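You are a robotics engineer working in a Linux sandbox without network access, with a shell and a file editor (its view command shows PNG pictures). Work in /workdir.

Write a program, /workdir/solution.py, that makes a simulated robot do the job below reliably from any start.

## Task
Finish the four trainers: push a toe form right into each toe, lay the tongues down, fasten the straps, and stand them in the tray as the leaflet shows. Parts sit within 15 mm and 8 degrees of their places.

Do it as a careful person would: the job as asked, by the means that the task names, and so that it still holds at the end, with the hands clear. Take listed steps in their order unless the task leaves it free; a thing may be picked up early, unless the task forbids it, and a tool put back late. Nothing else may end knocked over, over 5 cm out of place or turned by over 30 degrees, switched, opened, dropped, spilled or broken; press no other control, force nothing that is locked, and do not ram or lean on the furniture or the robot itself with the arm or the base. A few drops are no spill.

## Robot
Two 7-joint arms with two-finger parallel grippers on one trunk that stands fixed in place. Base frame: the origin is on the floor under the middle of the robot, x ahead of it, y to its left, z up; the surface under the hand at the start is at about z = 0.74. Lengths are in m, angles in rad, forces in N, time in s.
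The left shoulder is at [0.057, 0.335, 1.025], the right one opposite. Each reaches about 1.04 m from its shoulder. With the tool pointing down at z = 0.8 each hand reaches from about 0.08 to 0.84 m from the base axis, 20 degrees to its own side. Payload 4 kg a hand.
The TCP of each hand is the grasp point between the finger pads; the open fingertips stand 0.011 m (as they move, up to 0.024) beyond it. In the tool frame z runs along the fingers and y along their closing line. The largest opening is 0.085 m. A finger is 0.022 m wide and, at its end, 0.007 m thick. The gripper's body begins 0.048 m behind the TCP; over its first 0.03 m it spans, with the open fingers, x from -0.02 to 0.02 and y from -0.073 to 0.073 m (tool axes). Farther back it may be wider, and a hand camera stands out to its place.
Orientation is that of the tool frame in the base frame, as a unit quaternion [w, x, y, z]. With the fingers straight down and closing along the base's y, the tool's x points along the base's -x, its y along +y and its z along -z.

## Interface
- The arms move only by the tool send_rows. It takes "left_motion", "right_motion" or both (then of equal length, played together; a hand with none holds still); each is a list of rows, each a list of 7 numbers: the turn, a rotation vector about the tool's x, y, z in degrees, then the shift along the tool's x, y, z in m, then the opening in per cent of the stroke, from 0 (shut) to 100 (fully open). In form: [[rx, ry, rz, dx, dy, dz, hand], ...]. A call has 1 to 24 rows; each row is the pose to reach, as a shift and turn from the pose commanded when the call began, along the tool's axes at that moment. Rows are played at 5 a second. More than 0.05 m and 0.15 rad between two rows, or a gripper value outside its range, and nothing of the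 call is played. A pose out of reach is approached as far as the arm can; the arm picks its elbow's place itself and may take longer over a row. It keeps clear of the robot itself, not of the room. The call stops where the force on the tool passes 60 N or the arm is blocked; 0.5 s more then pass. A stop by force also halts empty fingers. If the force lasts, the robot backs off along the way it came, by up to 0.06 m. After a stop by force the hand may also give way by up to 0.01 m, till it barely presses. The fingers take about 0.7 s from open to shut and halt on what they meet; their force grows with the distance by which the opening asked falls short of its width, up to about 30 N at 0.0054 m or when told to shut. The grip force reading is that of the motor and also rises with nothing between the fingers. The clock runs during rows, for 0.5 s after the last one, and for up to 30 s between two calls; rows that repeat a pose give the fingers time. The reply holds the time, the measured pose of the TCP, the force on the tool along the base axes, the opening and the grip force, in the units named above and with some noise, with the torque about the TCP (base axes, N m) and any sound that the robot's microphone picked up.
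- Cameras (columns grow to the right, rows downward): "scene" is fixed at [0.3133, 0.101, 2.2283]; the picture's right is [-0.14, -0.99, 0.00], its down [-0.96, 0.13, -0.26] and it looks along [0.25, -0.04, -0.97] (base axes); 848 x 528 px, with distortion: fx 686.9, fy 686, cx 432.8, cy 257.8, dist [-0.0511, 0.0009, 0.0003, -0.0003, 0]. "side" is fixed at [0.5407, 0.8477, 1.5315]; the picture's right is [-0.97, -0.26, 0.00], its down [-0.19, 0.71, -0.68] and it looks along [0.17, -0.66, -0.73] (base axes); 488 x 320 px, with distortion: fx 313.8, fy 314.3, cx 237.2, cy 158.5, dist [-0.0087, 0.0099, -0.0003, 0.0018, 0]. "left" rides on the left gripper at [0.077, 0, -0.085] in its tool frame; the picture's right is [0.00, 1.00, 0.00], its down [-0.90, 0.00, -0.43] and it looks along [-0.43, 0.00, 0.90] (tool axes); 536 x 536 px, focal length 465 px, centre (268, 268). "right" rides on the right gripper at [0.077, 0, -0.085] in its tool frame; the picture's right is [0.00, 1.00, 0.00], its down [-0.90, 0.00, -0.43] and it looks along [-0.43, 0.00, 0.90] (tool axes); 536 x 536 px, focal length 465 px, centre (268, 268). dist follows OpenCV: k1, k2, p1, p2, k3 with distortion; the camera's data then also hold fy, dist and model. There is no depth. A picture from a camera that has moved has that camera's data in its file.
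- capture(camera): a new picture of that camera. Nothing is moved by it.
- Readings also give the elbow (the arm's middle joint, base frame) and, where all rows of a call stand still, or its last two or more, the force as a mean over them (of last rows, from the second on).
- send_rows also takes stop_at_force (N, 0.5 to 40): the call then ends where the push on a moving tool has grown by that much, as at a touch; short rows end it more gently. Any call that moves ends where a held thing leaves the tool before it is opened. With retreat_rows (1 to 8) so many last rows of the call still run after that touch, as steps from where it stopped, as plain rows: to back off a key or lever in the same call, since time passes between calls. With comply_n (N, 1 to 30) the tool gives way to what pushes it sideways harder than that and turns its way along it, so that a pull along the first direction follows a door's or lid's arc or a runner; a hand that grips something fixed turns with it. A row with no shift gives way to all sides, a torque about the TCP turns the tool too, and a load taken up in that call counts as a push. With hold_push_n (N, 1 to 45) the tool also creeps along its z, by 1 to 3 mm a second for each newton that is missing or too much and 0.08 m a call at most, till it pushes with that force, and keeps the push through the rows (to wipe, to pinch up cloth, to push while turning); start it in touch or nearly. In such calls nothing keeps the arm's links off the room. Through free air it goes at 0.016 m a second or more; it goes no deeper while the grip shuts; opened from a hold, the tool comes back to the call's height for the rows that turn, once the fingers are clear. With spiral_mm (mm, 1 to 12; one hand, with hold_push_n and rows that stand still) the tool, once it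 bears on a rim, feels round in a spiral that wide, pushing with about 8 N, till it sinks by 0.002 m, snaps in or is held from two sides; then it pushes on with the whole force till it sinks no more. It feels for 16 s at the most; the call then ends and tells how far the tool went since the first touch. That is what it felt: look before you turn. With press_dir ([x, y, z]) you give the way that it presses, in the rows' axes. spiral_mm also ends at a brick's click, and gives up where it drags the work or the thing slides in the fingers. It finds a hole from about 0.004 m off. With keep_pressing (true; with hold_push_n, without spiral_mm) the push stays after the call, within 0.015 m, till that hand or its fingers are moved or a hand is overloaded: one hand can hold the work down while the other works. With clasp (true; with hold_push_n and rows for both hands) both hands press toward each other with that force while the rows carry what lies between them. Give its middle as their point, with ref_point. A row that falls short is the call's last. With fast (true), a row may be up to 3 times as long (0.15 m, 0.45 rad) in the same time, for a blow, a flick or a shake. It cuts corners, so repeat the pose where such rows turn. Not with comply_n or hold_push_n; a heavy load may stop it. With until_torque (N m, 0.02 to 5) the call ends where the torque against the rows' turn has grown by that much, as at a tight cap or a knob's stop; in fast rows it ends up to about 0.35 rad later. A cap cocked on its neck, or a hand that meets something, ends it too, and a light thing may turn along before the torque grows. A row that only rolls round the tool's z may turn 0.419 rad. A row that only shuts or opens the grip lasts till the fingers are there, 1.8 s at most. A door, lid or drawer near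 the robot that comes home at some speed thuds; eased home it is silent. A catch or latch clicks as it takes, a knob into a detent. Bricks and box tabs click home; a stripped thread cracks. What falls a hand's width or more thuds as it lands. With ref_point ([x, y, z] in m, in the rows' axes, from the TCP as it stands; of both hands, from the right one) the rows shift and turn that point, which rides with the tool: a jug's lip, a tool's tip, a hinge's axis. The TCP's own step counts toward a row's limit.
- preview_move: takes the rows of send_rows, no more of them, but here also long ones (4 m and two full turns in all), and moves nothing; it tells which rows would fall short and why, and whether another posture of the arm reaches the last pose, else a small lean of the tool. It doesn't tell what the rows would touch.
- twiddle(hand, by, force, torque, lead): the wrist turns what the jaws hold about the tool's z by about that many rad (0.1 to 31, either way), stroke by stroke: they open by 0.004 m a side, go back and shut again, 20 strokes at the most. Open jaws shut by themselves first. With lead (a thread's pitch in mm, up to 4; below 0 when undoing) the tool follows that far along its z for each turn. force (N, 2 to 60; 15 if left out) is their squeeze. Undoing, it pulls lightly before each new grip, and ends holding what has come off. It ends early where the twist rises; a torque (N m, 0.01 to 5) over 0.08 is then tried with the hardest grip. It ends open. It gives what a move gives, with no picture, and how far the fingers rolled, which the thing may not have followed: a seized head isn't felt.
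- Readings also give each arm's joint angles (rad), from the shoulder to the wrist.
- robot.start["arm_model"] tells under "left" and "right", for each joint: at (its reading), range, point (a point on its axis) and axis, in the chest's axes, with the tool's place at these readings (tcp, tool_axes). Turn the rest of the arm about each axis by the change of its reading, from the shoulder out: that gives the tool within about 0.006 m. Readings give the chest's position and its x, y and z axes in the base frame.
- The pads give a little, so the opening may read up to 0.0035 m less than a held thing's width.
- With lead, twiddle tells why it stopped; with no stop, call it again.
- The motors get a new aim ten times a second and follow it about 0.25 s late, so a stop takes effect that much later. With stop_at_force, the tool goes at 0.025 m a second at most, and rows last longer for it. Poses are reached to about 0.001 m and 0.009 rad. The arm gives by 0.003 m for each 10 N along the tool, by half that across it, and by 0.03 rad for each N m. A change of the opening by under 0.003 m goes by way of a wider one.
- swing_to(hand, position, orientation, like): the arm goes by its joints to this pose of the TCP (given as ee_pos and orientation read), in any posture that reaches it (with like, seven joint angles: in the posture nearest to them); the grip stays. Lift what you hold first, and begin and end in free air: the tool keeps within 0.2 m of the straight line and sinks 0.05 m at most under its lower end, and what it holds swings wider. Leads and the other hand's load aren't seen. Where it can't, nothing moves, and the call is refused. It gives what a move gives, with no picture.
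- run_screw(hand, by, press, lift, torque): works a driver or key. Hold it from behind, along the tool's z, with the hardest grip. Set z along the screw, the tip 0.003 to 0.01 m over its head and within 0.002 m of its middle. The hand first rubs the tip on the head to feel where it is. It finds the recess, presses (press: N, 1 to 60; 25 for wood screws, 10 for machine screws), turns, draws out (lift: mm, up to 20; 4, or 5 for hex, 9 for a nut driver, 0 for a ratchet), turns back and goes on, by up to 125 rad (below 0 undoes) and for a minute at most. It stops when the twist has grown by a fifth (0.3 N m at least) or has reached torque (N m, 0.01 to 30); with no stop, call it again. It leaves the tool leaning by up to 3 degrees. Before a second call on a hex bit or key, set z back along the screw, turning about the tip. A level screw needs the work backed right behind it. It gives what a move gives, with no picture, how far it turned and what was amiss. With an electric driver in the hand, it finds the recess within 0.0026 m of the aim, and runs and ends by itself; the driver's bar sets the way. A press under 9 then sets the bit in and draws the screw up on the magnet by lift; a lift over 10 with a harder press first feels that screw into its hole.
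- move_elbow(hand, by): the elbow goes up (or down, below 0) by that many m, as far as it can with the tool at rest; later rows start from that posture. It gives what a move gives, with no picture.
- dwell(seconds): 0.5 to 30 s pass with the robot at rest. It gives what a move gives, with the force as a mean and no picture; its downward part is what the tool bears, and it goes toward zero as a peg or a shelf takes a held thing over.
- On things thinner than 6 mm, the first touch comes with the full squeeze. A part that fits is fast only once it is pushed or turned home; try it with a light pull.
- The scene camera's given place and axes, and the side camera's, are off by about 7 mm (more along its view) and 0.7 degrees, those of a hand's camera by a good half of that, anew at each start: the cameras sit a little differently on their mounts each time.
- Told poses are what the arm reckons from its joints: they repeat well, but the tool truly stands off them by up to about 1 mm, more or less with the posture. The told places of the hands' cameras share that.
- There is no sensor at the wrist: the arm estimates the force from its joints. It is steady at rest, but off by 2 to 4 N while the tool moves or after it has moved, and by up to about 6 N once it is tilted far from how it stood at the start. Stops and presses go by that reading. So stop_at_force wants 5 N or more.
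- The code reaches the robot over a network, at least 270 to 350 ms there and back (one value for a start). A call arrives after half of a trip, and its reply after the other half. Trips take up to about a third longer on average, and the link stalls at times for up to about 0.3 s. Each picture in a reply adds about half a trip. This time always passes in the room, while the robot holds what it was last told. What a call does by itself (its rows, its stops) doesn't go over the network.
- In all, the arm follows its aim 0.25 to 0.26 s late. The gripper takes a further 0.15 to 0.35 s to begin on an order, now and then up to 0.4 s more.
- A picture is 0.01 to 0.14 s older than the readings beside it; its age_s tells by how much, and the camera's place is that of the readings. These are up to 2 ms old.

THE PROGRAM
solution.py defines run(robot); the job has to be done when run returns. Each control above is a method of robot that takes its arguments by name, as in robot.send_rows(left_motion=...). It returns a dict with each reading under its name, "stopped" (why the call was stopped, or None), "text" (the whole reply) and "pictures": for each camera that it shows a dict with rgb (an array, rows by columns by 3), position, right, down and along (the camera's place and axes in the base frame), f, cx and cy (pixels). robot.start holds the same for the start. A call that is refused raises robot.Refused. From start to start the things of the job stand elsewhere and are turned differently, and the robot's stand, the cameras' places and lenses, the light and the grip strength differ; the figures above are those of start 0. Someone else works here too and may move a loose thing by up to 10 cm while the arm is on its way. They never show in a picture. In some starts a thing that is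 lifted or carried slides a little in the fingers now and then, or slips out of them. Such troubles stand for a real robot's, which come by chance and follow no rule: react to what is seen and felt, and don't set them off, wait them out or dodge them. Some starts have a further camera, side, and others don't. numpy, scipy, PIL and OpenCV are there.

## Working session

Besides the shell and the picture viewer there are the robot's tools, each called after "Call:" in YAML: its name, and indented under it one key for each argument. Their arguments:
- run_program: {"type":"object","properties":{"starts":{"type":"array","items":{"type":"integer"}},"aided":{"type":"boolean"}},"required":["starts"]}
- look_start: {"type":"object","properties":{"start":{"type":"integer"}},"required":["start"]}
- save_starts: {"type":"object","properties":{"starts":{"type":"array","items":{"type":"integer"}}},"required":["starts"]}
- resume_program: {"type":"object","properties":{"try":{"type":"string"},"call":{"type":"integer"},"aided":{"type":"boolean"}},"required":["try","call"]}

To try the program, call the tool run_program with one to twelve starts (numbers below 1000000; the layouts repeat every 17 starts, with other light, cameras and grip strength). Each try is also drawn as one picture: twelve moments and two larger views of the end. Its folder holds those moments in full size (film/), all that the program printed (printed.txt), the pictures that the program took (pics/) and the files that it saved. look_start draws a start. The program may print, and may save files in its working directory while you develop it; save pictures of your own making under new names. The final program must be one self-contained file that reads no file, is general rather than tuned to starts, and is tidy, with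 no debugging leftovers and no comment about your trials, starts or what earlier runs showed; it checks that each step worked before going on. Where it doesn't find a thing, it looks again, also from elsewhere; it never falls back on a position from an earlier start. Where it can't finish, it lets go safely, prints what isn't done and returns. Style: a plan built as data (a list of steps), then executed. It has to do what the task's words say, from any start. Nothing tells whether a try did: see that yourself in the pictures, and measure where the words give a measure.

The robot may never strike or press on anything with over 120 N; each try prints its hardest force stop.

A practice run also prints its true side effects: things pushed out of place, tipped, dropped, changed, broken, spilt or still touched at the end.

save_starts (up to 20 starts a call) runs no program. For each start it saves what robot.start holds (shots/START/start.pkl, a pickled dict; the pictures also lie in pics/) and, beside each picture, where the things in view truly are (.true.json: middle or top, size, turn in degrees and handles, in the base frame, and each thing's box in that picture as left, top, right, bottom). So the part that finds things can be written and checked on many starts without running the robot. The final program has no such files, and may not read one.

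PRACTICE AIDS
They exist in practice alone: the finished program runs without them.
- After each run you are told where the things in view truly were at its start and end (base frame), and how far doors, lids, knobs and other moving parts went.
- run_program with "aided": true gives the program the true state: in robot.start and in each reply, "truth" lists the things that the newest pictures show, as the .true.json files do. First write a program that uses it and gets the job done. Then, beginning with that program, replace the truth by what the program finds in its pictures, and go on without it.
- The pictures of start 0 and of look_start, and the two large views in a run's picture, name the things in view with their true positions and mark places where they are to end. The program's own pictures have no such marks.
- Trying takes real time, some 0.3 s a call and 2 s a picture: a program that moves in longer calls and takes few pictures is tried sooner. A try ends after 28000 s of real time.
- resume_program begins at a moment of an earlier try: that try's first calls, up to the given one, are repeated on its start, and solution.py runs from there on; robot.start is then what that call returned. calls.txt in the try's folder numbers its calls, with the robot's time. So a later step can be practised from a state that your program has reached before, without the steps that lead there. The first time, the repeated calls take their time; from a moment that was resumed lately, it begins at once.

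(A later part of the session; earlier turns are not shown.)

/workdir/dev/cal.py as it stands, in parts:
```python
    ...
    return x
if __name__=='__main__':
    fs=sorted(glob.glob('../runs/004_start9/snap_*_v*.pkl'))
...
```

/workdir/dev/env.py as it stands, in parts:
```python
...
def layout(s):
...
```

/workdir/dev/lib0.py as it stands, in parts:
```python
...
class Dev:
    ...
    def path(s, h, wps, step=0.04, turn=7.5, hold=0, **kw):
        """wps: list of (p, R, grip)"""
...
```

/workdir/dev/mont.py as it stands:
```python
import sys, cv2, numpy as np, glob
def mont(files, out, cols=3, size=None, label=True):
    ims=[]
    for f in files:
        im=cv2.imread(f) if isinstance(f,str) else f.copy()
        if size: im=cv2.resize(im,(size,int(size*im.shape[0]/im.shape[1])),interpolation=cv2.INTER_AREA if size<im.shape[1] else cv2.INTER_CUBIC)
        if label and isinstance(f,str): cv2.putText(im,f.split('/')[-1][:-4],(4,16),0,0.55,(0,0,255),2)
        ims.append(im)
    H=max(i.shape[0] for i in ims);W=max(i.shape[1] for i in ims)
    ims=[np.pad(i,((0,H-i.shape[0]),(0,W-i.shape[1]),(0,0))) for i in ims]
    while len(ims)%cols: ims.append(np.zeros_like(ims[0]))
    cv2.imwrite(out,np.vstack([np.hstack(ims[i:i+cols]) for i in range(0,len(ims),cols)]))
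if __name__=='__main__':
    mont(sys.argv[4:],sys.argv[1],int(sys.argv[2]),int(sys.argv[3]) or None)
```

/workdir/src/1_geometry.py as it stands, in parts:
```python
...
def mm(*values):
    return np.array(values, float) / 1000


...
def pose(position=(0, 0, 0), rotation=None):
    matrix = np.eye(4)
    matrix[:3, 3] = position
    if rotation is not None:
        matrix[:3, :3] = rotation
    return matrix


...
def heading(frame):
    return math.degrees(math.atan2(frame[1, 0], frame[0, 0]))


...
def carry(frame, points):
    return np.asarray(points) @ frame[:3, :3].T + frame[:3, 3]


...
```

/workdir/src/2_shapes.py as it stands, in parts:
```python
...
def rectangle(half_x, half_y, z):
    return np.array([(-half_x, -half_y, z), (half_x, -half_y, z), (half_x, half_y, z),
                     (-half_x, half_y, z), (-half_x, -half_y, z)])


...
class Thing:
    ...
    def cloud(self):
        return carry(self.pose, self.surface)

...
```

```bash
cd /workdir && cat src/8_worker.py src/9_plan.py
```

```text
# ---------------------------------------------------------------------------------- the work

class Worker:
    def __init__(self, robot):
        self.hands = [Hand(robot, side) for side in HANDS]
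        self.bench = Bench()
        self.bench.table = Table(0.0, *(hand.arm.shoulder[1] * 1.4 for hand in self.hands[::-1]))

    # Getting about

    def rise(self, hand):
        goal = self.bench.planner().raised(hand, hand.asked_pose, Leg([], hand.gap, load=hand.load))
        rise = goal[2, 3] - hand.pose[2, 3]
        if rise > 0.01:
            hand.must_move([over(hand, hand.asked_pose, rise), goal], 0.02)

    def travel(self, hand, goal, posture):
        planner = self.bench.planner()
        self.rise(hand)
        if planner.swing_is_clear(hand, posture) and hand.swing(goal, posture):
            return
        resting = planner.posture_for(hand, hand.rest, [])[1]
        if not (planner.swing_is_clear(hand, resting) and hand.swing(hand.rest, resting)):
            hand.must_move([pose(hand.rest[:3, 3], hand.asked_pose[:3, :3])])
            hand.swing(hand.rest, resting)
        if not (planner.swing_is_clear(hand, posture) and hand.swing(goal, posture)):
            hand.must_move([goal])

    def retire(self, hand):
        if math.dist(hand.pose[:3, 3], hand.rest[:3, 3]) > 0.02:
            self.travel(hand, hand.rest, self.bench.planner().posture_for(hand, hand.rest, [])[1])

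    def begin(self, chosen, what):
        """Take the hand to the start of a motion, with the other hand out of its way."""
        if not chosen:
            raise Setback(f"found no way to {what}")
        for other in self.hands:
            if other is not chosen.hand:
                self.retire(other)
        if not chosen.hand.load:
            self.rise(chosen.hand)
            chosen.hand.set_gap(chosen.legs[0].gap)
        self.travel(chosen.hand, chosen.entry, chosen.posture)
        return chosen.hand, [leg.goals for leg in chosen.legs]

    def best(self, family, thing, *details, hands=None):
        return self.bench.planner(thing).best(
            option for hand in hands or self.hands for option in family(hand, thing, *details))

    # Looking

    def face(self, spot, height, hands=None):
        holding = [hand for hand in self.hands if hand.load]
        options = [replace(option, cost=option.cost + 2 * abs(spot[1] - hand.pose[1, 3]))
                   for hand in hands or holding or self.hands
                   for option in looks(hand, np.asarray(spot), height, self.bench.table)]
        return self.begin(self.bench.planner().best(options), "look there")[0]

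    def survey_spots(self, thorough):
        for hand in self.hands:
            y = hand.arm.shoulder[1]
            spots = [(0.76, 0.1), (0.78, y + 0.1), (0.72, y)]
            if thorough:
                spots = [(0.95, y - 0.1), (0.95, y + 0.25), (0.65, y + 0.3), (0.62, y - 0.1)]
            yield from ((hand, (*spot, TABLE_Z)) for spot in spots)

    def survey(self):
        """Calibrate the hand cameras and find the table and everything on it."""
        shots = []
        for thorough in (False, True):
            shots += [(hand, self.face(spot, 0.55, [hand]).capture())
                      for hand, spot in self.survey_spots(thorough)]
            for hand in self.hands:
                hand.mount = calibrate_mount([shot for by, shot in shots if by is hand])
            if self.bench.discover([Picture(shot, by.mount, FULL_GAP) for by, shot in shots]):
                break
        if not self.bench.tray:
            raise Setback("the tray was not found")
        self.read_label()

    def read_label(self):
        """Turn the tray's frame round if the wall that faces the robot bears no label."""
        tray = self.bench.tray
        for distance in (0.30, 0.25, 0.35):
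            hand = self.begin(self.bench.planner().best(
                option for hand in self.hands for option in label_looks(hand, tray, distance)),
                "read the tray's label")[0]
            contrast = label_contrast(hand.picture(), tray)
            if contrast and not 1.12 < contrast < 1.35:
                break
        if not contrast:
            raise Setback("the tray's wall could not be seen")
        if contrast < 1.22:
            tray.pose = tray.pose @ level(0, 0, 180)

    def show(self, spot, height):
        hand = self.face(spot, height)
        picture = hand.picture()
        return picture, self.bench.track(picture, hand.held())

    def search(self, thing):
        """Look for a thing round where it was, then over the whole table."""
        spots = [spot for thorough in (False, True) for _, spot in self.survey_spots(thorough)]
        spots.sort(key=lambda spot: math.dist(spot, thing.pose[:3, 3]))
        return any(thing in self.show(spot, 0.52)[1] for spot in [thing.pose[:3, 3], *spots])

    def look_at(self, thing):
        """A picture from right over a thing, with the thing's pose brought up to date."""
        for _ in range(3):
            if thing in self.bench.missing and not self.search(thing):
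                break
            before = thing.pose
            height = {Form: 0.34, Shoe: 0.39, Tray: 0.55}[type(thing)]
            picture, seen = self.show(thing.cloud().mean(0), height)
            if thing not in seen:
                self.bench.missing.add(thing)
            elif apart(before, thing.pose)[0] < 0.03:
                return picture
        raise Setback(f"lost sight of the {thing}")

    def glance(self, hand, thing):
        """Make sure from close by that a thing is still where the hand is heading for it."""
        picture = hand.picture()
        mask = picture.besides(self.bench.loose(thing) + hand.held())
        if picture.in_view(thing, mask) > 0.2 and likeness(thing, picture, mask) < 0.0:
            raise Setback(f"the {thing} has moved")

    # Toe forms

    def feel_hold(self, hand, width):
        """Make sure that the fingers still have their load; else it is somewhere below."""
        if abs(hand.gap - width) > 0.6 * width:
            self.let_go(hand, lost=True)
            raise Setback(f"the {hand.side} hand holds nothing")

    def let_go(self, hand, lost=False):
        for thing in hand.held():
            floor = TRAY_FLOOR if self.bench.tray.holds(thing.pose[:3, 3]) else 0
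            resting = level(*thing.pose[:2, 3], heading(thing.pose), TABLE_Z + floor)
            if isinstance(thing, Form):
                self.bench.forms.append(thing)
            else:
                thing = next(shoe for shoe in self.bench.shoes if str(shoe) == str(thing))
            thing.pose = resting
            if lost:
                self.bench.missing.add(thing)
        hand.load = None

    def pick_form(self, form, chosen):
        hand, (hover, down, lift, clear, leave) = self.begin(chosen, "pick up a toe form")
        hand.must_move(hover)
        self.glance(hand, form)
        if not hand.move(down, 0.005, touch=8) and hand.pose[2, 3] > down[-1][2, 3] + 0.004:
            raise Setback("the fingers came down on something")
        hand.set_gap(0)
        hand.load = Form(inverse(chosen.purpose.tool))
        self.bench.forms.remove(form)
        hand.must_move(lift, 0.012)
        self.feel_hold(hand, chosen.purpose.width)
        hand.must_move(clear + leave)

    def set_form_down(self, chosen):
        hand, (hover, down, away, leave) = self.begin(chosen, "set the toe form down")
        hand.must_move(hover)
        self.feel_hold(hand, chosen.legs[0].gap)
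        hand.move(down, 0.005, touch=6)
        hand.set_gap(max(hand.gap + 0.01, chosen.legs[2].gap))
        self.let_go(hand)
        hand.must_move(away[1:], 0.012)
        hand.must_move(leave)

    def tray_spots(self, planner, user):
        """Free places in the tray for a form; cheap where the user can take it by its tail."""
        spots = []
        for bay, x, yaw in itertools.product(range(4), (-0.05, 0, 0.05), (0, 18, -18, 180, 162, 198)):
            form = Form(self.bench.tray.bay(bay) @ level(x, 0, yaw))
            if planner.room_for(form.cloud()) > 0.006:
                pick = planner.best(picks(user, form, TAIL_GRIPS))
                spots.append((pick.cost if pick else 7 + 10 * (form.pose[0, 3] - 0.6), form.pose))
        return spots

    def stage_form(self, form, user):
        """Move a form into the tray, turned for a better grip. False if it cannot be gripped."""
        planner = self.bench.planner(form)
        spots = self.tray_spots(planner, user)
        options = (option for hand in self.hands for option in picks(hand, form, CARRY_GRIPS))
        pairs = [(pick, planner.best(set_downs(pick.hand, pick.legs[-1].load, pick.purpose, spots)))
                 for pick in itertools.islice(planner.ranked(options), 12)]
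        pairs = [(pick, down) for pick, down in pairs if down]
        if not pairs:
            return False
        pick, down = min(pairs, key=lambda pair: 2 * pair[0].cost + pair[1].cost)
        self.pick_form(form, pick)
        self.set_form_down(down)
        return True

    def grip_cost(self, planner, form, hands):
        pick = planner.best(option for hand in hands for option in picks(hand, form, CARRY_GRIPS))
        return pick.cost if pick else 10 + 5 * min(
            math.dist(hand.arm.shoulder, form.pose[:3, 3])
            + abs(math.sin(math.radians(heading(form.pose) - hand.arm.bearing(form.pose[:3, 3]))))
            for hand in hands)

    def plan_nudge(self, form):
        """The push after which a form is easiest to grip, with the cost of both together."""
        planner = self.bench.planner(form)
        hand = min(self.hands, key=lambda hand: math.dist(hand.arm.shoulder, form.pose[:3, 3]))
        room = min(planner.room_for(form.cloud()), 0.004)
        pushes = []
        for _, options in itertools.groupby(nudges(hand, form), lambda option: id(option.purpose)):
            options = list(options)
            trail = [Form(frame) for frame in options[0].purpose]
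            if all(planner.room_for(at.cloud()) >= room and self.bench.table.bears(at.cloud())
                   for at in trail[1:]) and (push := planner.best(options)):
                pushes.append(replace(push, cost=0.5 * push.cost
                                      + self.grip_cost(planner, trail[-1], [hand])))
        return min(pushes, key=lambda push: push.cost, default=None)

    def nudge_form(self, form, chosen):
        hand, (hover, down, push, away, leave) = self.begin(chosen, "get at a toe form")
        hand.must_move(hover)
        self.glance(hand, form)
        hand.must_move(down, 0.005, touch=8)
        if hand.move(push, 0.005, touch=8):
            hand.must_move(away, 0.012)
            hand.must_move(leave)

    def fetch_form(self, hand):
        """Get a form into the hand by its tail, turning or moving it first where need be."""
        def effort(form):
            planner = self.bench.planner(form)
            if form in self.bench.missing:
                return 30
            if planner.best(picks(hand, form, TAIL_GRIPS)):
                return -2
            return -1 if self.bench.tray.holds(form.pose[:3, 3]) else self.grip_cost(planner, form, [hand])

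        for _ in range(8):
            if not self.bench.forms:
                break
            form = min(self.bench.forms, key=effort)
            self.look_at(form)
            pick = self.best(picks, form, TAIL_GRIPS, hands=[hand])
            if pick:
                return self.pick_form(form, pick)
            if not self.stage_form(form, hand):
                self.nudge_form(form, self.plan_nudge(form))
        raise Setback("got no toe form into the hand")

    def put_form_in(self, shoe):
        hand = self.best(insertions, shoe, NOMINAL_HOLD).hand
        self.fetch_form(hand)
        self.look_at(shoe)
        self.feel_hold(hand, 0.037)
        hand, (hover, down, away, leave) = self.begin(
            self.best(insertions, shoe, hand.load, hands=[hand]), f"reach into the {shoe}")
        hand.must_move(hover[:1])
        self.glance(hand, shoe)
        hand.must_move(hover[1:], 0.012)
        hand.move(down, 0.005, touch=20)
        self.feel_hold(hand, 0.037)
        hand.set_gap(hand.gap + 0.0085)
        hand.load = None
        hand.must_move(away, 0.01)
        hand.must_move(leave)

    # Work on a shoe

    def stroke(self, shoe, family, force):
        hand, (lead, stroke, away, leave) = self.begin(self.best(family, shoe), f"work on the {shoe}")
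        hand.must_move(lead)
        self.glance(hand, shoe)
        hand.move(stroke, 0.005, touch=force)
        hand.must_move(away, 0.012)
        hand.must_move(leave)

    def fill(self, shoe):
        self.make_room(shoe)
        self.put_form_in(shoe)
        self.look_at(shoe)
        self.stroke(shoe, form_pushes, 15)
        shoe.filled = True

    def lay_tongue(self, shoe):
        self.make_room(shoe)
        self.stroke(shoe, tongue_strokes, 7)
        shoe.tongue_down = True

    def fasten_strap(self, shoe):
        self.make_room(shoe)
        self.stroke(shoe, strap_strokes, 9)
        shoe.strapped = True

    # Moving shoes

    def move_shoe(self, shoe, chosen):
        hand, (hover, down, lift, way, lower, away, leave) = self.begin(chosen, f"move the {shoe}")
        grip = chosen.purpose[0]
        hand.must_move(hover)
        self.glance(hand, shoe)
        hand.must_move(down, 0.005, touch=12)
        hand.set_gap(0)
        hand.load = replace(shoe, pose=inverse(grip.tool))
        for goals, step in ((lift, 0.012), (way + lower[:1], 0.015)):
            self.feel_hold(hand, grip.width)
            hand.must_move(goals, step)
        self.feel_hold(hand, grip.width)
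        hand.move([shifted(lower[-1], z=-0.002)], 0.005, touch=7)
        hand.set_gap(grip.opening)
        self.let_go(hand)
        hand.must_move(away[1:], 0.012)
        hand.must_move(leave)

    def work_cost(self, planner, shoe):
        """The cost of the work that is left to do on a shoe where it stands."""
        families = [] if shoe.filled else [partial(insertions, load=NOMINAL_HOLD), form_pushes]
        families += [] if shoe.tongue_down else [tongue_strokes]
        families += [] if shoe.strapped else [
            lambda hand, at: strap_strokes(hand, replace(at, tongue_down=True))]
        families += [lambda hand, at: shoe_moves(hand, replace(at, tongue_down=True, strapped=True),
                                                 at.pose, SHOE_GRIPS, [0.04])]
        worst = 0
        for family in families:
            chosen = planner.best(option for hand in self.hands for option in family(hand, shoe))
            if not chosen:
                return math.inf
            worst = max(worst, chosen.cost)
        return worst

    def make_room(self, shoe):
        """Slide a shoe to a place nearby if the work cannot be done where it stands."""
        planner = self.bench.planner(shoe)
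        if math.isfinite(self.work_cost(planner, shoe)):
            return
        yaw = heading(shoe.pose)
        changes = sorted((math.hypot(x, y, straighten * yaw) / 40, x, y, straighten)
                         for x in range(-120, 61, 20) for y in range(-90, 91, 15)
                         for straighten in (0, 0.5, 1))
        moves = []
        for cost, x, y, straighten in changes:
            there = replace(shoe, pose=level(*(shoe.pose[:2, 3] + mm(x, y)), yaw * (1 - straighten),
                                             TABLE_Z))
            if planner.room_for(there.cloud()) < 0.006 or not self.bench.table.bears(there.cloud()):
                continue
            cost += self.work_cost(planner, there)
            if math.isfinite(cost):
                move = (self.best(shoe_moves, shoe, there.pose, SHOE_GRIPS, (0.008, 0.04))
                        or self.best(shoe_moves, shoe, there.pose, COLLAR_GRIPS, (0,)))
                moves += [(cost + move.cost, move)] if move else []
            if len(moves) == 15:
                break
        self.move_shoe(shoe, min(moves, key=lambda entry: entry[0], default=(0, None))[1])
        self.look_at(shoe)

    def bay_of(self, shoe):
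        return self.bench.tray.bay(BAY_ORDER.index((shoe.colour, shoe.side)))

    def stands_in_bay(self, shoe):
        distance, angle = apart(shoe.pose, self.bay_of(shoe))
        return distance < 0.008 and angle < 4

    def plan_carry(self, shoe):
        """The move into the shoe's bay, or into another bay from which that one can be reached."""
        planner, goal = self.bench.planner(shoe), self.bay_of(shoe)

        def move(start, end):
            return planner.best(option for hand in self.hands for option in shoe_moves(
                hand, replace(shoe, pose=start), end, SHOE_GRIPS, (0.04, 0.125)))

        direct = move(shoe.pose, goal)
        if direct:
            return direct
        stops = [self.bench.tray.bay(bay) @ level(0, 0, yaw) for bay in range(4) for yaw in (0, 180)]
        relays = [(first.cost + second.cost, first) for stop in stops
                  if planner.room_for(replace(shoe, pose=shifted(stop, z=0.03)).cloud()) > 0
                  and (first := move(shoe.pose, stop)) and (second := move(stop, goal))]
        return min(relays, key=lambda entry: entry[0], default=(0, None))[1]

    def put_in_tray(self, shoe):
        self.look_at(self.bench.tray)
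        self.move_shoe(shoe, self.plan_carry(shoe))

    def recover(self):
        """After a setback: put down what the hands hold and bring them up."""
        for hand in self.hands:
            if hand.load:
                hand.set_gap(hand.gap + 0.012)
                self.let_go(hand, lost=True)
            self.rise(hand)


# ---------------------------------------------------------------------------------- the plan

@dataclass
class Step:
    words: str
    shoe: Shoe
    act: object
    is_done: object


def make_plan(worker):
    """The task's steps in its order, each for all the shoes."""
    shoes = sorted(worker.bench.shoes, key=lambda shoe: -shoe.pose[1, 3])

    def stretch(shoe):
        hand = min(worker.hands, key=lambda hand: math.dist(hand.arm.shoulder, shoe.pose[:3, 3]))
        return math.dist(hand.arm.shoulder, worker.bay_of(shoe)[:3, 3])

    stages = [("toe form in the {}", shoes, worker.fill, lambda shoe: shoe.filled),
              ("tongue of the {} down", shoes, worker.lay_tongue, lambda shoe: shoe.tongue_down),
              ("strap of the {} fastened", shoes, worker.fasten_strap, lambda shoe: shoe.strapped),
              ("{} in its bay", sorted(shoes, key=stretch, reverse=True), worker.put_in_tray,
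               worker.stands_in_bay)]
    return [Step(words.format(shoe), shoe, act, is_done)
            for words, order, act, is_done in stages for shoe in order]


def carry_out(worker, step, tries=4):
    for attempt in range(tries + 1):
        try:
            worker.look_at(step.shoe)
            if step.is_done(step.shoe):
                return True
            if attempt < tries:
                step.act(step.shoe)
        except Setback as setback:
            print(f"{step.words}: {setback}")
            worker.recover()
    return False


def run(robot):
    worker = Worker(robot)
    worker.survey()
    for step in make_plan(worker):
        if not carry_out(worker, step):
            print(f"not done: {step.words}")
    for hand in worker.hands:
        worker.retire(hand)
```

```bash
cd /workdir && ls dev && cat dev/build.sh dev/log.py dev/x0.py dev/x1.py dev/p.sh dev/env.py dev/show.py dev/plantest.py
```

```text
build.sh
cal.py
e1.py
e2.py
e3.py
e4.py
e5.py
e6.py
e7.py
env.py
geo.py
inhand.py
last.sh
lib0.py
log.py
mont.py
mounts8.pkl
p.sh
plantest.py
show.py
views9.pkl
x0.py
x1.py
#!/bin/bash
# build.sh [log] : concatenates src/ into solution.py, with the development logging if asked
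cd /workdir; cat src/*.py > solution.py; for x in "$@"; do cat dev/$x.py >> solution.py; done; python3 -c "import ast;ast.parse(open('solution.py').read())" && wc -l solution.py


# ======================= development logging (not part of the solution) =======================
import pickle as _pk, copy as _cp, time as _tm, traceback as _tb, sys as _sys
class _Spy:
    def __init__(s, r): s.r = r; s.start = r.start; s.Refused = r.Refused; s.n = 0; s.t = 0; s.truth = []; s.prev = {}; s.worker = None
    def __getattr__(s, name):
        f = getattr(s.r, name)
        def call(**kw):
            s.n += 1
            try: rep = f(**kw)
            except s.r.Refused as e:
                print(f'   #{s.n} REFUSED {name} {e}'); raise
            s.t = rep.get('t', s.t)
            if rep.get('truth'): s.truth = rep['truth']; s.watch()
            odd = [l for l in rep['text'].split('\n') if l and not l.startswith(('left_', 'right_', 'chest', 't:', 'stops so')) and 'joints allow' not in l]
            if name != 'capture' and (odd or rep['stopped']):
                h = kw.get('hand') or ('left' if 'left_motion' in kw else 'right')
                print(f'   #{s.n} {name}', ' | '.join(odd)[:260], rep[h + '_contact_force'])
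            if name == 'capture':
                w = s.worker; h = [h for h in w.hands if h.side == kw['camera']][0]
                stack = [f.name for f in _tb.extract_stack()][::-1]
                tag = '<'.join(n for n in stack[1:stack.index('run')] if n not in ('capture', 'picture', 'call', 'show', 'wrapper', '<listcomp>', '<genexpr>'))
                dump = lambda t: (type(t).__name__, dict(vars(t)))
                _pk.dump(dict(tag=tag, t=s.t, shot={k: v for k, v in rep['pictures'][h.side].items() if k != 'rgb'}, side=h.side, mount=h.mount, gap=h.gap, load=dump(h.load) if h.load else None, things=[dump(t) for t in w.bench.things()], truth=s.truth), open(f'cap_{s.n:03d}.pkl', 'wb'))
            return rep
        return call
    def watch(s):
        k = 0
        for t in s.truth:
            if 'yaw' not in t: continue
            key = t['name']
            if key == 'toe form':
                key += str(k); k += 1
                if sum(u['name'] == 'toe form' for u in s.truth) < 4: continue
            p = np.array(t['centre']); q = s.prev.get(key); s.prev[key] = p
            if q is not None and np.linalg.norm(p - q) > 0.006 and q[2] < 0.80 and p[2] < 0.80:
                print(f'      #{s.n} TRUE MOVE {key} {q} -> {p} yaw {t["yaw"]} tilt {t["tilt"]}')
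    def about(s, thing):
        name = {'form': 'toe form', 'tray': 'pair tray'}.get(str(thing), str(thing))
        out = f'{thing} ({thing.pose[0,3]:.3f},{thing.pose[1,3]:.3f},{heading(thing.pose):.0f})'
        ts = [t for t in s.truth if t['name'] == name]
        if not ts: return out
        t = min(ts, key=lambda t: math.dist(t['centre'][:2], thing.pose[:2, 3])); T = level(*t['centre'][:2], t['yaw'] + 90, 0.74)
        out += ' err(%.1f,%.1f,%.1f) z%.3f tilt%s' % (*(thing.pose[:2, 3] - T[:2, 3]) * 1000, wrapped(heading(thing.pose) - heading(T)), t['foot_top_z'][0], t['tilt'])
        if isinstance(thing, Shoe):
            out += ' T/S ' + str([k['now'] for part in ('tongue', 'strap') for k in s.truth if k['name'] == name[:-7] + part])
            for f in s.truth:
                if f['name'] == 'toe form' and math.dist(f['centre'], t['centre']) < 0.075:
                    out += f" form {np.round(carry(inverse(T), f['centre']) * 1000)} tilt {f['tilt']}"
        return out
def _wrap(name, spy):
    f = getattr(Worker, name)
    def show(a):
        if isinstance(a, Motion):
            R = a.legs[0].goals[-1]; g = a.purpose[0] if isinstance(a.purpose, tuple) else a.purpose
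            return f'[{a.hand.side} cost {a.cost:.1f} at {np.round(R[:3,3],3)} yaw {heading(R):.0f} tilt {math.degrees(math.acos(-R[2,2])):.0f} roll {math.degrees(math.asin(R[2,1])):.0f}]'
        return getattr(a, 'side', None) if isinstance(a, Hand) else getattr(a, '__name__', str(a))
    def wrapper(self, *a, **k):
        if name not in ('look_at', 'inspect'): print(f'#{spy.n} t{spy.t:.0f} {name}', *[show(x) for x in a if not isinstance(x, np.ndarray)])
        r = f(self, *a, **k)
        if name == 'look_at': print(f'  #{spy.n} saw', spy.about(a[0]))
        if name == 'pick_form': print('     gap', a[1].hand.gap)
        return r
    setattr(Worker, name, wrapper)
_run = run
def run(robot):
    spy = _Spy(robot); init = Worker.__init__
    def spied(self, r): spy.worker = self; init(self, r)
    Worker.__init__ = spied
    for n in ('look_at', 'pick_form', 'set_form_down', 'nudge_form', 'put_form_in', 'stroke', 'move_shoe', 'search', 'recover', 'read_label', 'right_shoe', 'right_form'):
        if hasattr(Worker, n): _wrap(n, spy)
    try: _run(spy)
    except Exception: print(_tb.format_exc())
    print('END', spy.n, 'calls', spy.t, 's; cpu', round(_tm.process_time()))
    print(' ' * 1400 + '.')


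# ================= experiment base =================
_ARM = {'left': {'at': [-0.57561, 0.56165, -1.17914, 1.59453, 0.52849, 1.34443, 2.47069], 'range': [[-3.05433, 3.05433], [-2.19911, 2.19911], [-3.05433, 3.05433], [0.03491, 2.53073], [-3.05433, 3.05433], [-2.04204, 2.04204], [-3.05433, 3.05433]], 'point': [[0.06, 0.33, -0.1284], [0.0571, 0.3345, 0.0], [0.1476, 0.4008, 0.1781], [0.2387, 0.4571, 0.3593], [0.395, 0.326, 0.3159], [0.4757, 0.2616, 0.2922], [0.4757, 0.2613, 0.1248]], 'axis': [[0.0, 0.0, -1.0], [-0.5444, 0.8388, 0.0], [0.4467, 0.2899, 0.8464], [0.4484, 0.7461, -0.4922], [0.7634, -0.6062, -0.2233], [0.6217, 0.7832, -0.0008], [0.0004, -0.0013, -1.0]], 'slides': [False, False, False, False, False, False, False], 'tcp': [0.4757, 0.2611, -0.0173], 'tool_axes': [[-1.0, 0.0001, -0.0004], [0.0001, 1.0, -0.0013], [0.0004, -0.0013, -1.0]]}, 'right': {'at': [-0.02723, 0.55519, -0.70023, 1.28439, 0.34872, 1.42087, 2.49146], 'range': [[-3.05433, 3.05433], [-2.19911, 2.19911], [-3.05433, 3.05433], [0.03491, 2.53073], [-3.05433, 3.05433], [-2.04204, 2.04204], [-3.05433, 3.05433]], 'point': [[0.06, -0.33, -0.1284], [0.0599, -0.3354, 0.0], [0.1705, -0.3448, 0.1788], [0.278, -0.3428, 0.3597], [0.4391, -0.2134, 0.3314], [0.5225, -0.1501, 0.3158], [0.5226, -0.1494, 0.1484]], 'axis': [[0.0, 0.0, 1.0], [0.0272, 0.9996, 0.0], [-0.5269, 0.0143, -0.8498], [-0.5266, 0.7793, 0.3396], [-0.7888, -0.5969, 0.1466], [-0.6032, 0.7976, 0.0018], [-0.0012, -0.0031, 1.0]], 'slides': [False, False, False, False, False, False, False], 'tcp': [0.5228, -0.149, 0.0063], 'tool_axes': [[-1.0, 0.0027, -0.0012], [0.0027, 1.0, 0.0031], [0.0012, 0.0031, -1.0]]}}
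np.set_printoptions(precision=1, suppress=True, linewidth=200)
import traceback as _tb
class Spy:
    def __init__(s, r):
        s.r = r; s.start = dict(r.start); s.start.setdefault('arm_model', _ARM); s.Refused = r.Refused; s.n = 0; s.truth = s.start.get('truth', []); s.rep = s.start
    def __getattr__(s, name):
        f = getattr(s.r, name)
        def call(**kw):
            s.n += 1; rep = f(**kw)
            if name != 'capture': s.rep = rep
            if rep.get('truth'): s.truth = rep['truth']
            if rep['stopped']: print('   #%d STOP' % s.n, str(rep['stopped'])[:70])
            return rep
        return call
    def named(s, name): return [t for t in s.truth if t['name'] == name]
    def frame(s, t): return level(*t['centre'][:2], t['yaw'] + 90, 0.74)
    def form_near(s, p): return min(s.named('toe form'), key=lambda t: math.dist(t['centre'], p))
    def part(s, shoe, name):
        t = s.named(shoe[:-7] + name); return t[0]['now'] if t else -99
    def state(s, shoe, T0, hand):
        t = s.named(shoe)[0]; T = s.frame(t); f = s.form_near(np.array(t['centre']) + (0, 0, 0.03))
        return 'shoe d%s y%.0f t%d | form %s t%d y%.0f | col %.0f %.0f str %.0f ton %.0f | F%s g%.1f' % (carry(inverse(T0), t['centre'])[:2].round(3) * 1000, wrapped(heading(T) - heading(T0)), t['tilt'],
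            (carry(inverse(T), f['centre']) * 1000).round(), f['tilt'], wrapped(f['yaw'] + 90 - heading(T)), s.part(shoe, 'inner collar'), s.part(shoe, 'outer collar'), s.part(shoe, 'strap'), s.part(shoe, 'tongue'), s.rep[hand.side + '_contact_force'], hand.gap * 1000)
def truth_worker(spy):
    W = Worker(spy); B = W.bench; spy.capture(camera='scene'); refresh(W, spy); return W
def refresh(W, spy):
    B = W.bench; P = lambda t: level(*t['centre'][:2], t['yaw'] + 90, t['foot_top_z'][0])
    for t in spy.truth:
        if t['name'].endswith('trainer'):
            old = [s for s in B.shoes if str(s) == t['name']]
            if old: old[0].pose = P(t)
            else: B.shoes.append(Shoe(P(t), t['name'].split()[0], 1 if 'right' in t['name'] else -1))
    B.forms = [Form(P(t)) for t in spy.named('toe form') if t['foot_top_z'][0] < 0.75]
    if spy.named('pair tray'): B.tray = Tray(P(spy.named('pair tray')[0]))
    B.table = Table(0.486 if B.tray.pose[0, 3] < 0.675 else 0.536, -0.482, 0.782)
def run(robot):
    spy = Spy(robot)
    try: experiment(spy)
    except Exception: print(_tb.format_exc())
    print('\n' * 2490)
def experiment(spy):
    W = truth_worker(spy); hand = W.hands[0]
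    name = 'blue left trainer'; T0 = spy.frame(spy.named(name)[0]); print(spy.state(name, T0, hand))
    hold = low_grip(0, -40, aim(0, 45), 0.06, 0.037).tool
    def nose_at(x, z, dip): return T0 @ pose(mm(x, 0, z), turn("y", dip)) @ pose(mm(-57.5, 0, 0)) @ hold
    way = np.array([(0, 33, 58), (4, 27, 57), (18, 26, 46), (32, 25, 36), (38, 25, 33)], float)
    hand.move([nose_at(*way[0])], 0.008); hand.set_gap(0); print(spy.state(name, T0, hand))
    for a, b in zip(way, way[1:]):
        for p in np.linspace(a, b, 3)[1:]:
            hand.move([nose_at(*p)], 0.005, touch=12)
            print(p, (carry(inverse(T0) @ hand.pose, (0, 0, finger_reach(0.037))) * 1000).round(), spy.state(name, T0, hand))
    hand.set_gap(0.045); print('open', spy.state(name, T0, hand))
    hand.move([hand.asked_pose @ pose((0, 0, -0.04))], 0.008); print('away', spy.state(name, T0, hand))
    hand.set_gap(0)
    for p in [(-78, 120), (-78, 100), (-78, 85), (-78, 70), (-76, 55), (-60, 50), (-50, 50), (-40, 50), (-30, 50), (-20, 50), (-10, 50), (0, 50)]:
        hand.move([T0 @ fingertips((p[0], 0, p[1]), aim())], 0.005, touch=12); print(p, spy.state(name, T0, hand))
#!/bin/bash
# p.sh run [from] [to]
cut -c1-400 /workdir/runs/$1/printed.txt | sed 's/the force on the tool changed by as much as was asked; the commanded pose now lies on the row.s line, as far along as the tool got/TOUCH/; s/; the commanded pose is now the measured one//; s/ trainer//g; s/send_rows stopped in //; s/ z0.740 tilt0//' | grep -v '^ *\.$' | sed -n "${2:-1},${3:-\$}p" | cut -c1-200
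"""loads the parts in src/ as one module namespace, for offline tests"""
import glob,sys,pickle,json,time
sys.path.insert(0,'/workdir/dev')
exec(compile(''.join(open(f).read() for f in sorted(glob.glob('/workdir/src/*.py'))),'solution','exec'))
from mont import mont
np.set_printoptions(precision=3,suppress=True,linewidth=220)
def true_pose(t): return level(t['centre'][0],t['centre'][1],t['yaw']+90,t['foot_top_z'][0])
def overlay(P,rgb,things):
    im=rgb[:,:,::-1].copy()
    for t in things:
        if t is None: continue
        c=P.draw(t); c[c==1]=0
        e=(c!=np.roll(c,1,0))|(c!=np.roll(c,1,1)); im[e]=(0,0,255)
    return im
class FakeRobot:
    class Refused(Exception): pass
    def __init__(s,start): s.start=start
def layout(s):
    T={}
    for f in sorted(glob.glob(f'/workdir/shots/{s}/pics/*.true.json')):
        j=json.load(open(f)); j=j['things'] if isinstance(j,dict) and 'things' in j else j
        for t in j:
            if 'yaw' in t: T[(t['name'],round(t['centre'][0],2),round(t['centre'][1],2))]=t
    T=list(T.values())
    shoes=[Shoe(true_pose(t),t['name'].split()[0],1 if 'right' in t['name'] else -1) for t in T if t['name'].endswith('trainer')]
    forms=[Form(true_pose(t)) for t in T if t['name']=='toe form']
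    tray=[Tray(true_pose(t)) for t in T if 'tray' in t['name']][0]
    R=FakeRobot(pickle.load(open(f'/workdir/shots/{s}/start.pkl','rb')))
    return R,shoes,forms,tray,Table(0.486 if tray.pose[0,3]<0.675 else 0.536,-0.482,0.782)
def caps(run):
    """the captures of a run: dicts with rgb filled in, keyed by call number"""
    fs=sorted(glob.glob(f'/workdir/runs/{run}/cap_*.pkl'),key=lambda f:int(f.split('_')[-1][:-4]))
    ps=sorted((p for p in glob.glob(f'/workdir/runs/{run}/pics/*.png') if '/000_' not in p),key=lambda p:int(p.split('/')[-1].split('_')[0]))
    out={}
    for f,p in zip(fs,ps):
        d=pickle.load(open(f,'rb')); d['png']=p; out[int(f.split('_')[-1][:-4])]=d
    assert len(fs)==len(ps),(len(fs),len(ps))
    return out
def rgb_of(d): return cv2.imread(d['png'])[:,:,::-1].copy()
def pic_of(d): return Picture(dict(d['shot'],rgb=rgb_of(d)),d['mount'],d['gap'])
def worker_at(run,n):
    d=caps(run)[n]; s=int(run.split('start')[1])%17
    R,shoes,forms,tray,table=layout(s); W=Worker(R); B=W.bench; B.table=table
    for k,v in d['things']:
        t=globals()[k](**v)
        if k=='Shoe': B.shoes.append(t)
        elif k=='Form': B.forms.append(t)
        elif k=='Tray': B.tray=t
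        else: B.leaflet=t
    return W,B,d
def desc(t): return f'{t} ({t.pose[0,3]:.3f},{t.pose[1,3]:.3f},{t.pose[2,3]:.3f},{heading(t.pose):.0f})'
import sys; sys.path.insert(0,'/workdir/dev')
from env import *
# show.py cols size run:n,n,n run:n ...
ims=[]
for a in sys.argv[3:]:
    run,ns=a.split(':'); C=caps(run)
    for n in ns.split(','):
        im=cv2.imread(C[int(n)]['png']); cv2.putText(im,f'{run[4:]} #{n}',(5,20),0,0.7,(0,0,255),2); ims.append(cv2.resize(im,(int(sys.argv[2]),)*2,interpolation=cv2.INTER_AREA))
c=int(sys.argv[1]); ims+=[np.zeros_like(ims[0])]*(-len(ims)%c)
cv2.imwrite('/workdir/v/show.png',np.vstack([np.hstack(ims[i:i+c]) for i in range(0,len(ims),c)]))
import sys; sys.path.insert(0,'/workdir/dev')
from env import *
c=lambda m: ' - ' if m is None else f'{m.hand.side[0]}{m.cost:.1f}'
for s in map(int,sys.argv[1:]):
    R,shoes,forms,tray,table=layout(s); W=Worker(R); B=W.bench; B.table,B.shoes,B.forms,B.tray=table,shoes,forms,tray
    o=[]; t0=time.time()
    W.look_at=lambda t:None
    def pick(f,m): o.append('P'+c(m)); B.forms.remove(f)
    def down(m): o.append('D'+c(m)); B.forms.append(Form(m.purpose))
    def nudge(f,m): o.append('N'+c(m)); f.pose=m.purpose[-1]
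    def mv(sh,m): o.append('M'+c(m)+f'[{m.purpose[0].width*1000:.0f},{apart(sh.pose,m.purpose[1])[0]*1000:.0f},h{(m.legs[3].goals[0][2,3]-m.legs[1].goals[0][2,3])*1000:.0f}]'); sh.pose=m.purpose[1]
    W.pick_form,W.set_form_down,W.nudge_form,W.move_shoe=pick,down,nudge,mv
    plan=make_plan(W)
    for st in plan[:4]:
        W.make_room(st.shoe); W.fetch_form(W.best(insertions,st.shoe,NOMINAL_HOLD).hand); o.append('|')
    t1=time.time()
    for sh in shoes: sh.filled=sh.tongue_down=sh.strapped=True
    for st in plan[-4:]:
        while not W.stands_in_bay(st.shoe): W.put_in_tray(st.shoe)
    print(s,' '.join(o),f'{t1-t0:.0f}s {time.time()-t1:.0f}s',flush=True)
```

View /workdir/start0/pics/000_scene.png

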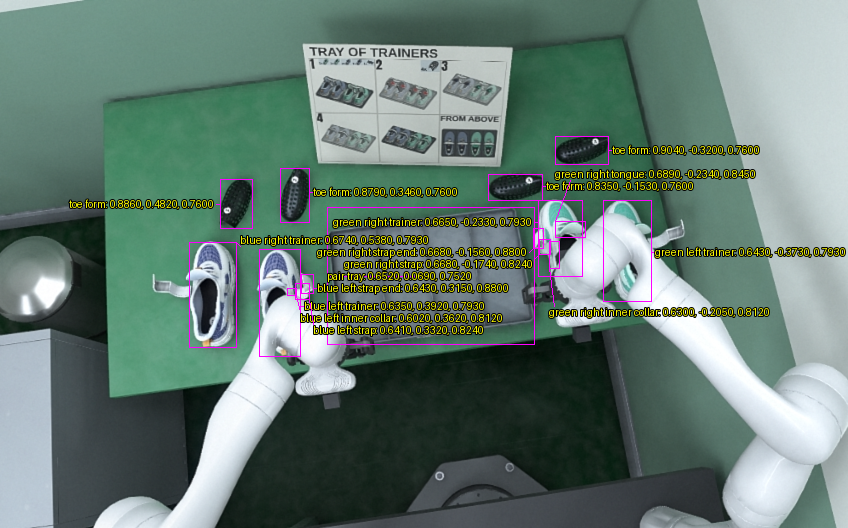

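```bash
cd /workdir && cat > dev/lay.py <<'EOF'
import sys; sys.path.insert(0,'/workdir/dev')
from env import *
ims=[]
def drawlay(B_things,title,extra=()):
    S=420; im=np.full((int(0.62*S),int(1.30*S),3),255,np.uint8)
    px=lambda p:(int((0.8-p[1])*S),int((1.08-p[0])*S))
    for t in B_things:
        col=(200,0,0) if getattr(t,'colour','')=='blue' else (0,160,0) if getattr(t,'colour','')=='green' else (0,0,0) if isinstance(t,Form) else (150,150,150)
        for p in t.cloud(): cv2.circle(im,px(p),1,col,-1)
        if isinstance(t,Form): cv2.circle(im,px(carry(t.pose,mm(-31,0,0))),4,(255,255,255),-1)
    cv2.line(im,px((0,-0.5)),px((1.1,-0.5)),(0,0,255)); cv2.putText(im,title,(5,20),0,0.7,(0,0,255),2); cv2.rectangle(im,(0,0),(im.shape[1]-1,im.shape[0]-1),(0,0,0))
    return im
if __name__=='__main__':
    for s in range(17):
        R,shoes,forms,tray,table=layout(s)
        print(s,' '.join(f'({f.pose[0,3]:.3f},{f.pose[1,3]:.3f},{heading(f.pose):.0f})' for f in sorted(forms,key=lambda f:-f.pose[1,3])),'|',' '.join(f'{str(f)[0]}{str(f).split()[1][0]}({f.pose[0,3]:.2f},{f.pose[1,3]:.2f},{heading(f.pose):.0f})' for f in sorted(shoes,key=lambda f:-f.pose[1,3])))
        ims.append(drawlay(shoes+forms+[tray],str(s)))
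    ims+=[np.zeros_like(ims[0])]
    cv2.imwrite('v/lay.png',np.vstack([np.hstack(ims[i:i+3]) for i in range(0,18,3)]))
EOF
python3 dev/lay.py
```

```text
0 (0.886,0.482,-22) (0.879,0.346,162) (0.835,-0.153,88) (0.904,-0.320,94) | br(0.67,0.54,-3) bl(0.64,0.39,4) gr(0.67,-0.23,0) gl(0.64,-0.37,1)
1 (0.903,0.505,61) (0.909,0.247,-88) (0.887,-0.142,90) (1.007,-0.321,15) | br(0.71,0.56,41) bl(0.72,0.37,0) gr(0.69,-0.19,4) gl(0.68,-0.36,12)
2 (0.848,0.585,3) (0.845,0.326,-92) (0.850,-0.162,87) (0.969,-0.263,2) | br(0.65,0.55,-20) bl(0.66,0.39,3) gr(0.64,-0.21,-7) gl(0.66,-0.38,22)
3 (0.966,0.453,-137) (0.891,0.305,-79) (0.851,-0.193,89) (0.886,-0.339,-143) | br(0.63,0.58,17) bl(0.65,0.40,4) gr(0.64,-0.20,-4) gl(0.64,-0.36,-7)
4 (0.997,0.506,30) (0.877,0.318,-93) (0.889,-0.220,86) (0.937,-0.386,-151) | br(0.69,0.58,55) bl(0.70,0.37,2) gr(0.69,-0.22,2) gl(0.72,-0.33,2)
5 (0.977,0.515,12) (0.892,0.302,-89) (0.879,-0.202,86) (0.914,-0.356,-123) | br(0.68,0.49,-1) bl(0.70,0.36,4) gr(0.69,-0.22,-6) gl(0.70,-0.38,-21)
6 (0.905,0.494,-91) (0.893,0.297,-91) (0.902,-0.191,-11) (0.969,-0.318,82) | br(0.71,0.53,13) bl(0.70,0.36,0) gr(0.68,-0.20,-5) gl(0.69,-0.33,-4)
7 (1.005,0.399,14) (0.883,0.368,-89) (0.957,-0.190,5) (0.894,-0.353,113) | br(0.70,0.49,0) bl(0.71,0.37,4) gr(0.71,-0.23,1) gl(0.67,-0.35,1)
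8 (0.894,0.493,-167) (0.949,0.351,-96) (0.900,-0.123,88) (0.965,-0.365,-11) | br(0.67,0.54,41) bl(0.68,0.37,-1) gr(0.68,-0.20,-2) gl(0.70,-0.36,23)
9 (0.895,0.553,170) (0.844,0.324,-93) (0.848,-0.148,94) (0.840,-0.378,87) | br(0.64,0.61,66) bl(0.66,0.36,-3) gr(0.65,-0.21,4) gl(0.65,-0.35,-14)
10 (0.930,0.508,-158) (0.895,0.356,-88) (0.893,-0.190,93) (0.952,-0.300,178) | br(0.69,0.56,86) bl(0.70,0.37,-2) gr(0.70,-0.23,-3) gl(0.70,-0.37,10)
11 (0.874,0.500,-91) (0.837,0.295,-78) (0.847,-0.214,103) (0.894,-0.390,-91) | br(0.64,0.50,-7) bl(0.65,0.36,2) gr(0.65,-0.23,-5) gl(0.64,-0.37,-7)
12 (0.895,0.481,-175) (0.843,0.291,-91) (0.877,-0.185,-85) (0.851,-0.359,-96) | br(0.66,0.54,9) bl(0.63,0.38,1) gr(0.66,-0.24,-1) gl(0.67,-0.42,28)
13 (0.913,0.513,-159) (0.885,0.363,-91) (0.978,-0.208,-178) (0.879,-0.364,-115) | br(0.68,0.52,6) bl(0.71,0.37,5) gr(0.70,-0.22,-2) gl(0.67,-0.34,0)
14 (0.937,0.512,138) (0.831,0.364,-88) (0.846,-0.124,87) (0.849,-0.333,79) | br(0.67,0.54,10) bl(0.66,0.38,0) gr(0.65,-0.21,-2) gl(0.66,-0.38,30)
15 (0.965,0.516,-160) (0.915,0.379,174) (0.901,-0.209,-35) (0.903,-0.379,-48) | br(0.64,0.49,-2) bl(0.65,0.37,6) gr(0.65,-0.22,-6) gl(0.64,-0.40,0)
16 (0.951,0.550,-30) (0.883,0.306,-99) (0.939,-0.192,71) (0.979,-0.389,-136) | br(0.68,0.55,34) bl(0.68,0.37,3) gr(0.71,-0.24,2) gl(0.69,-0.38,12)
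```

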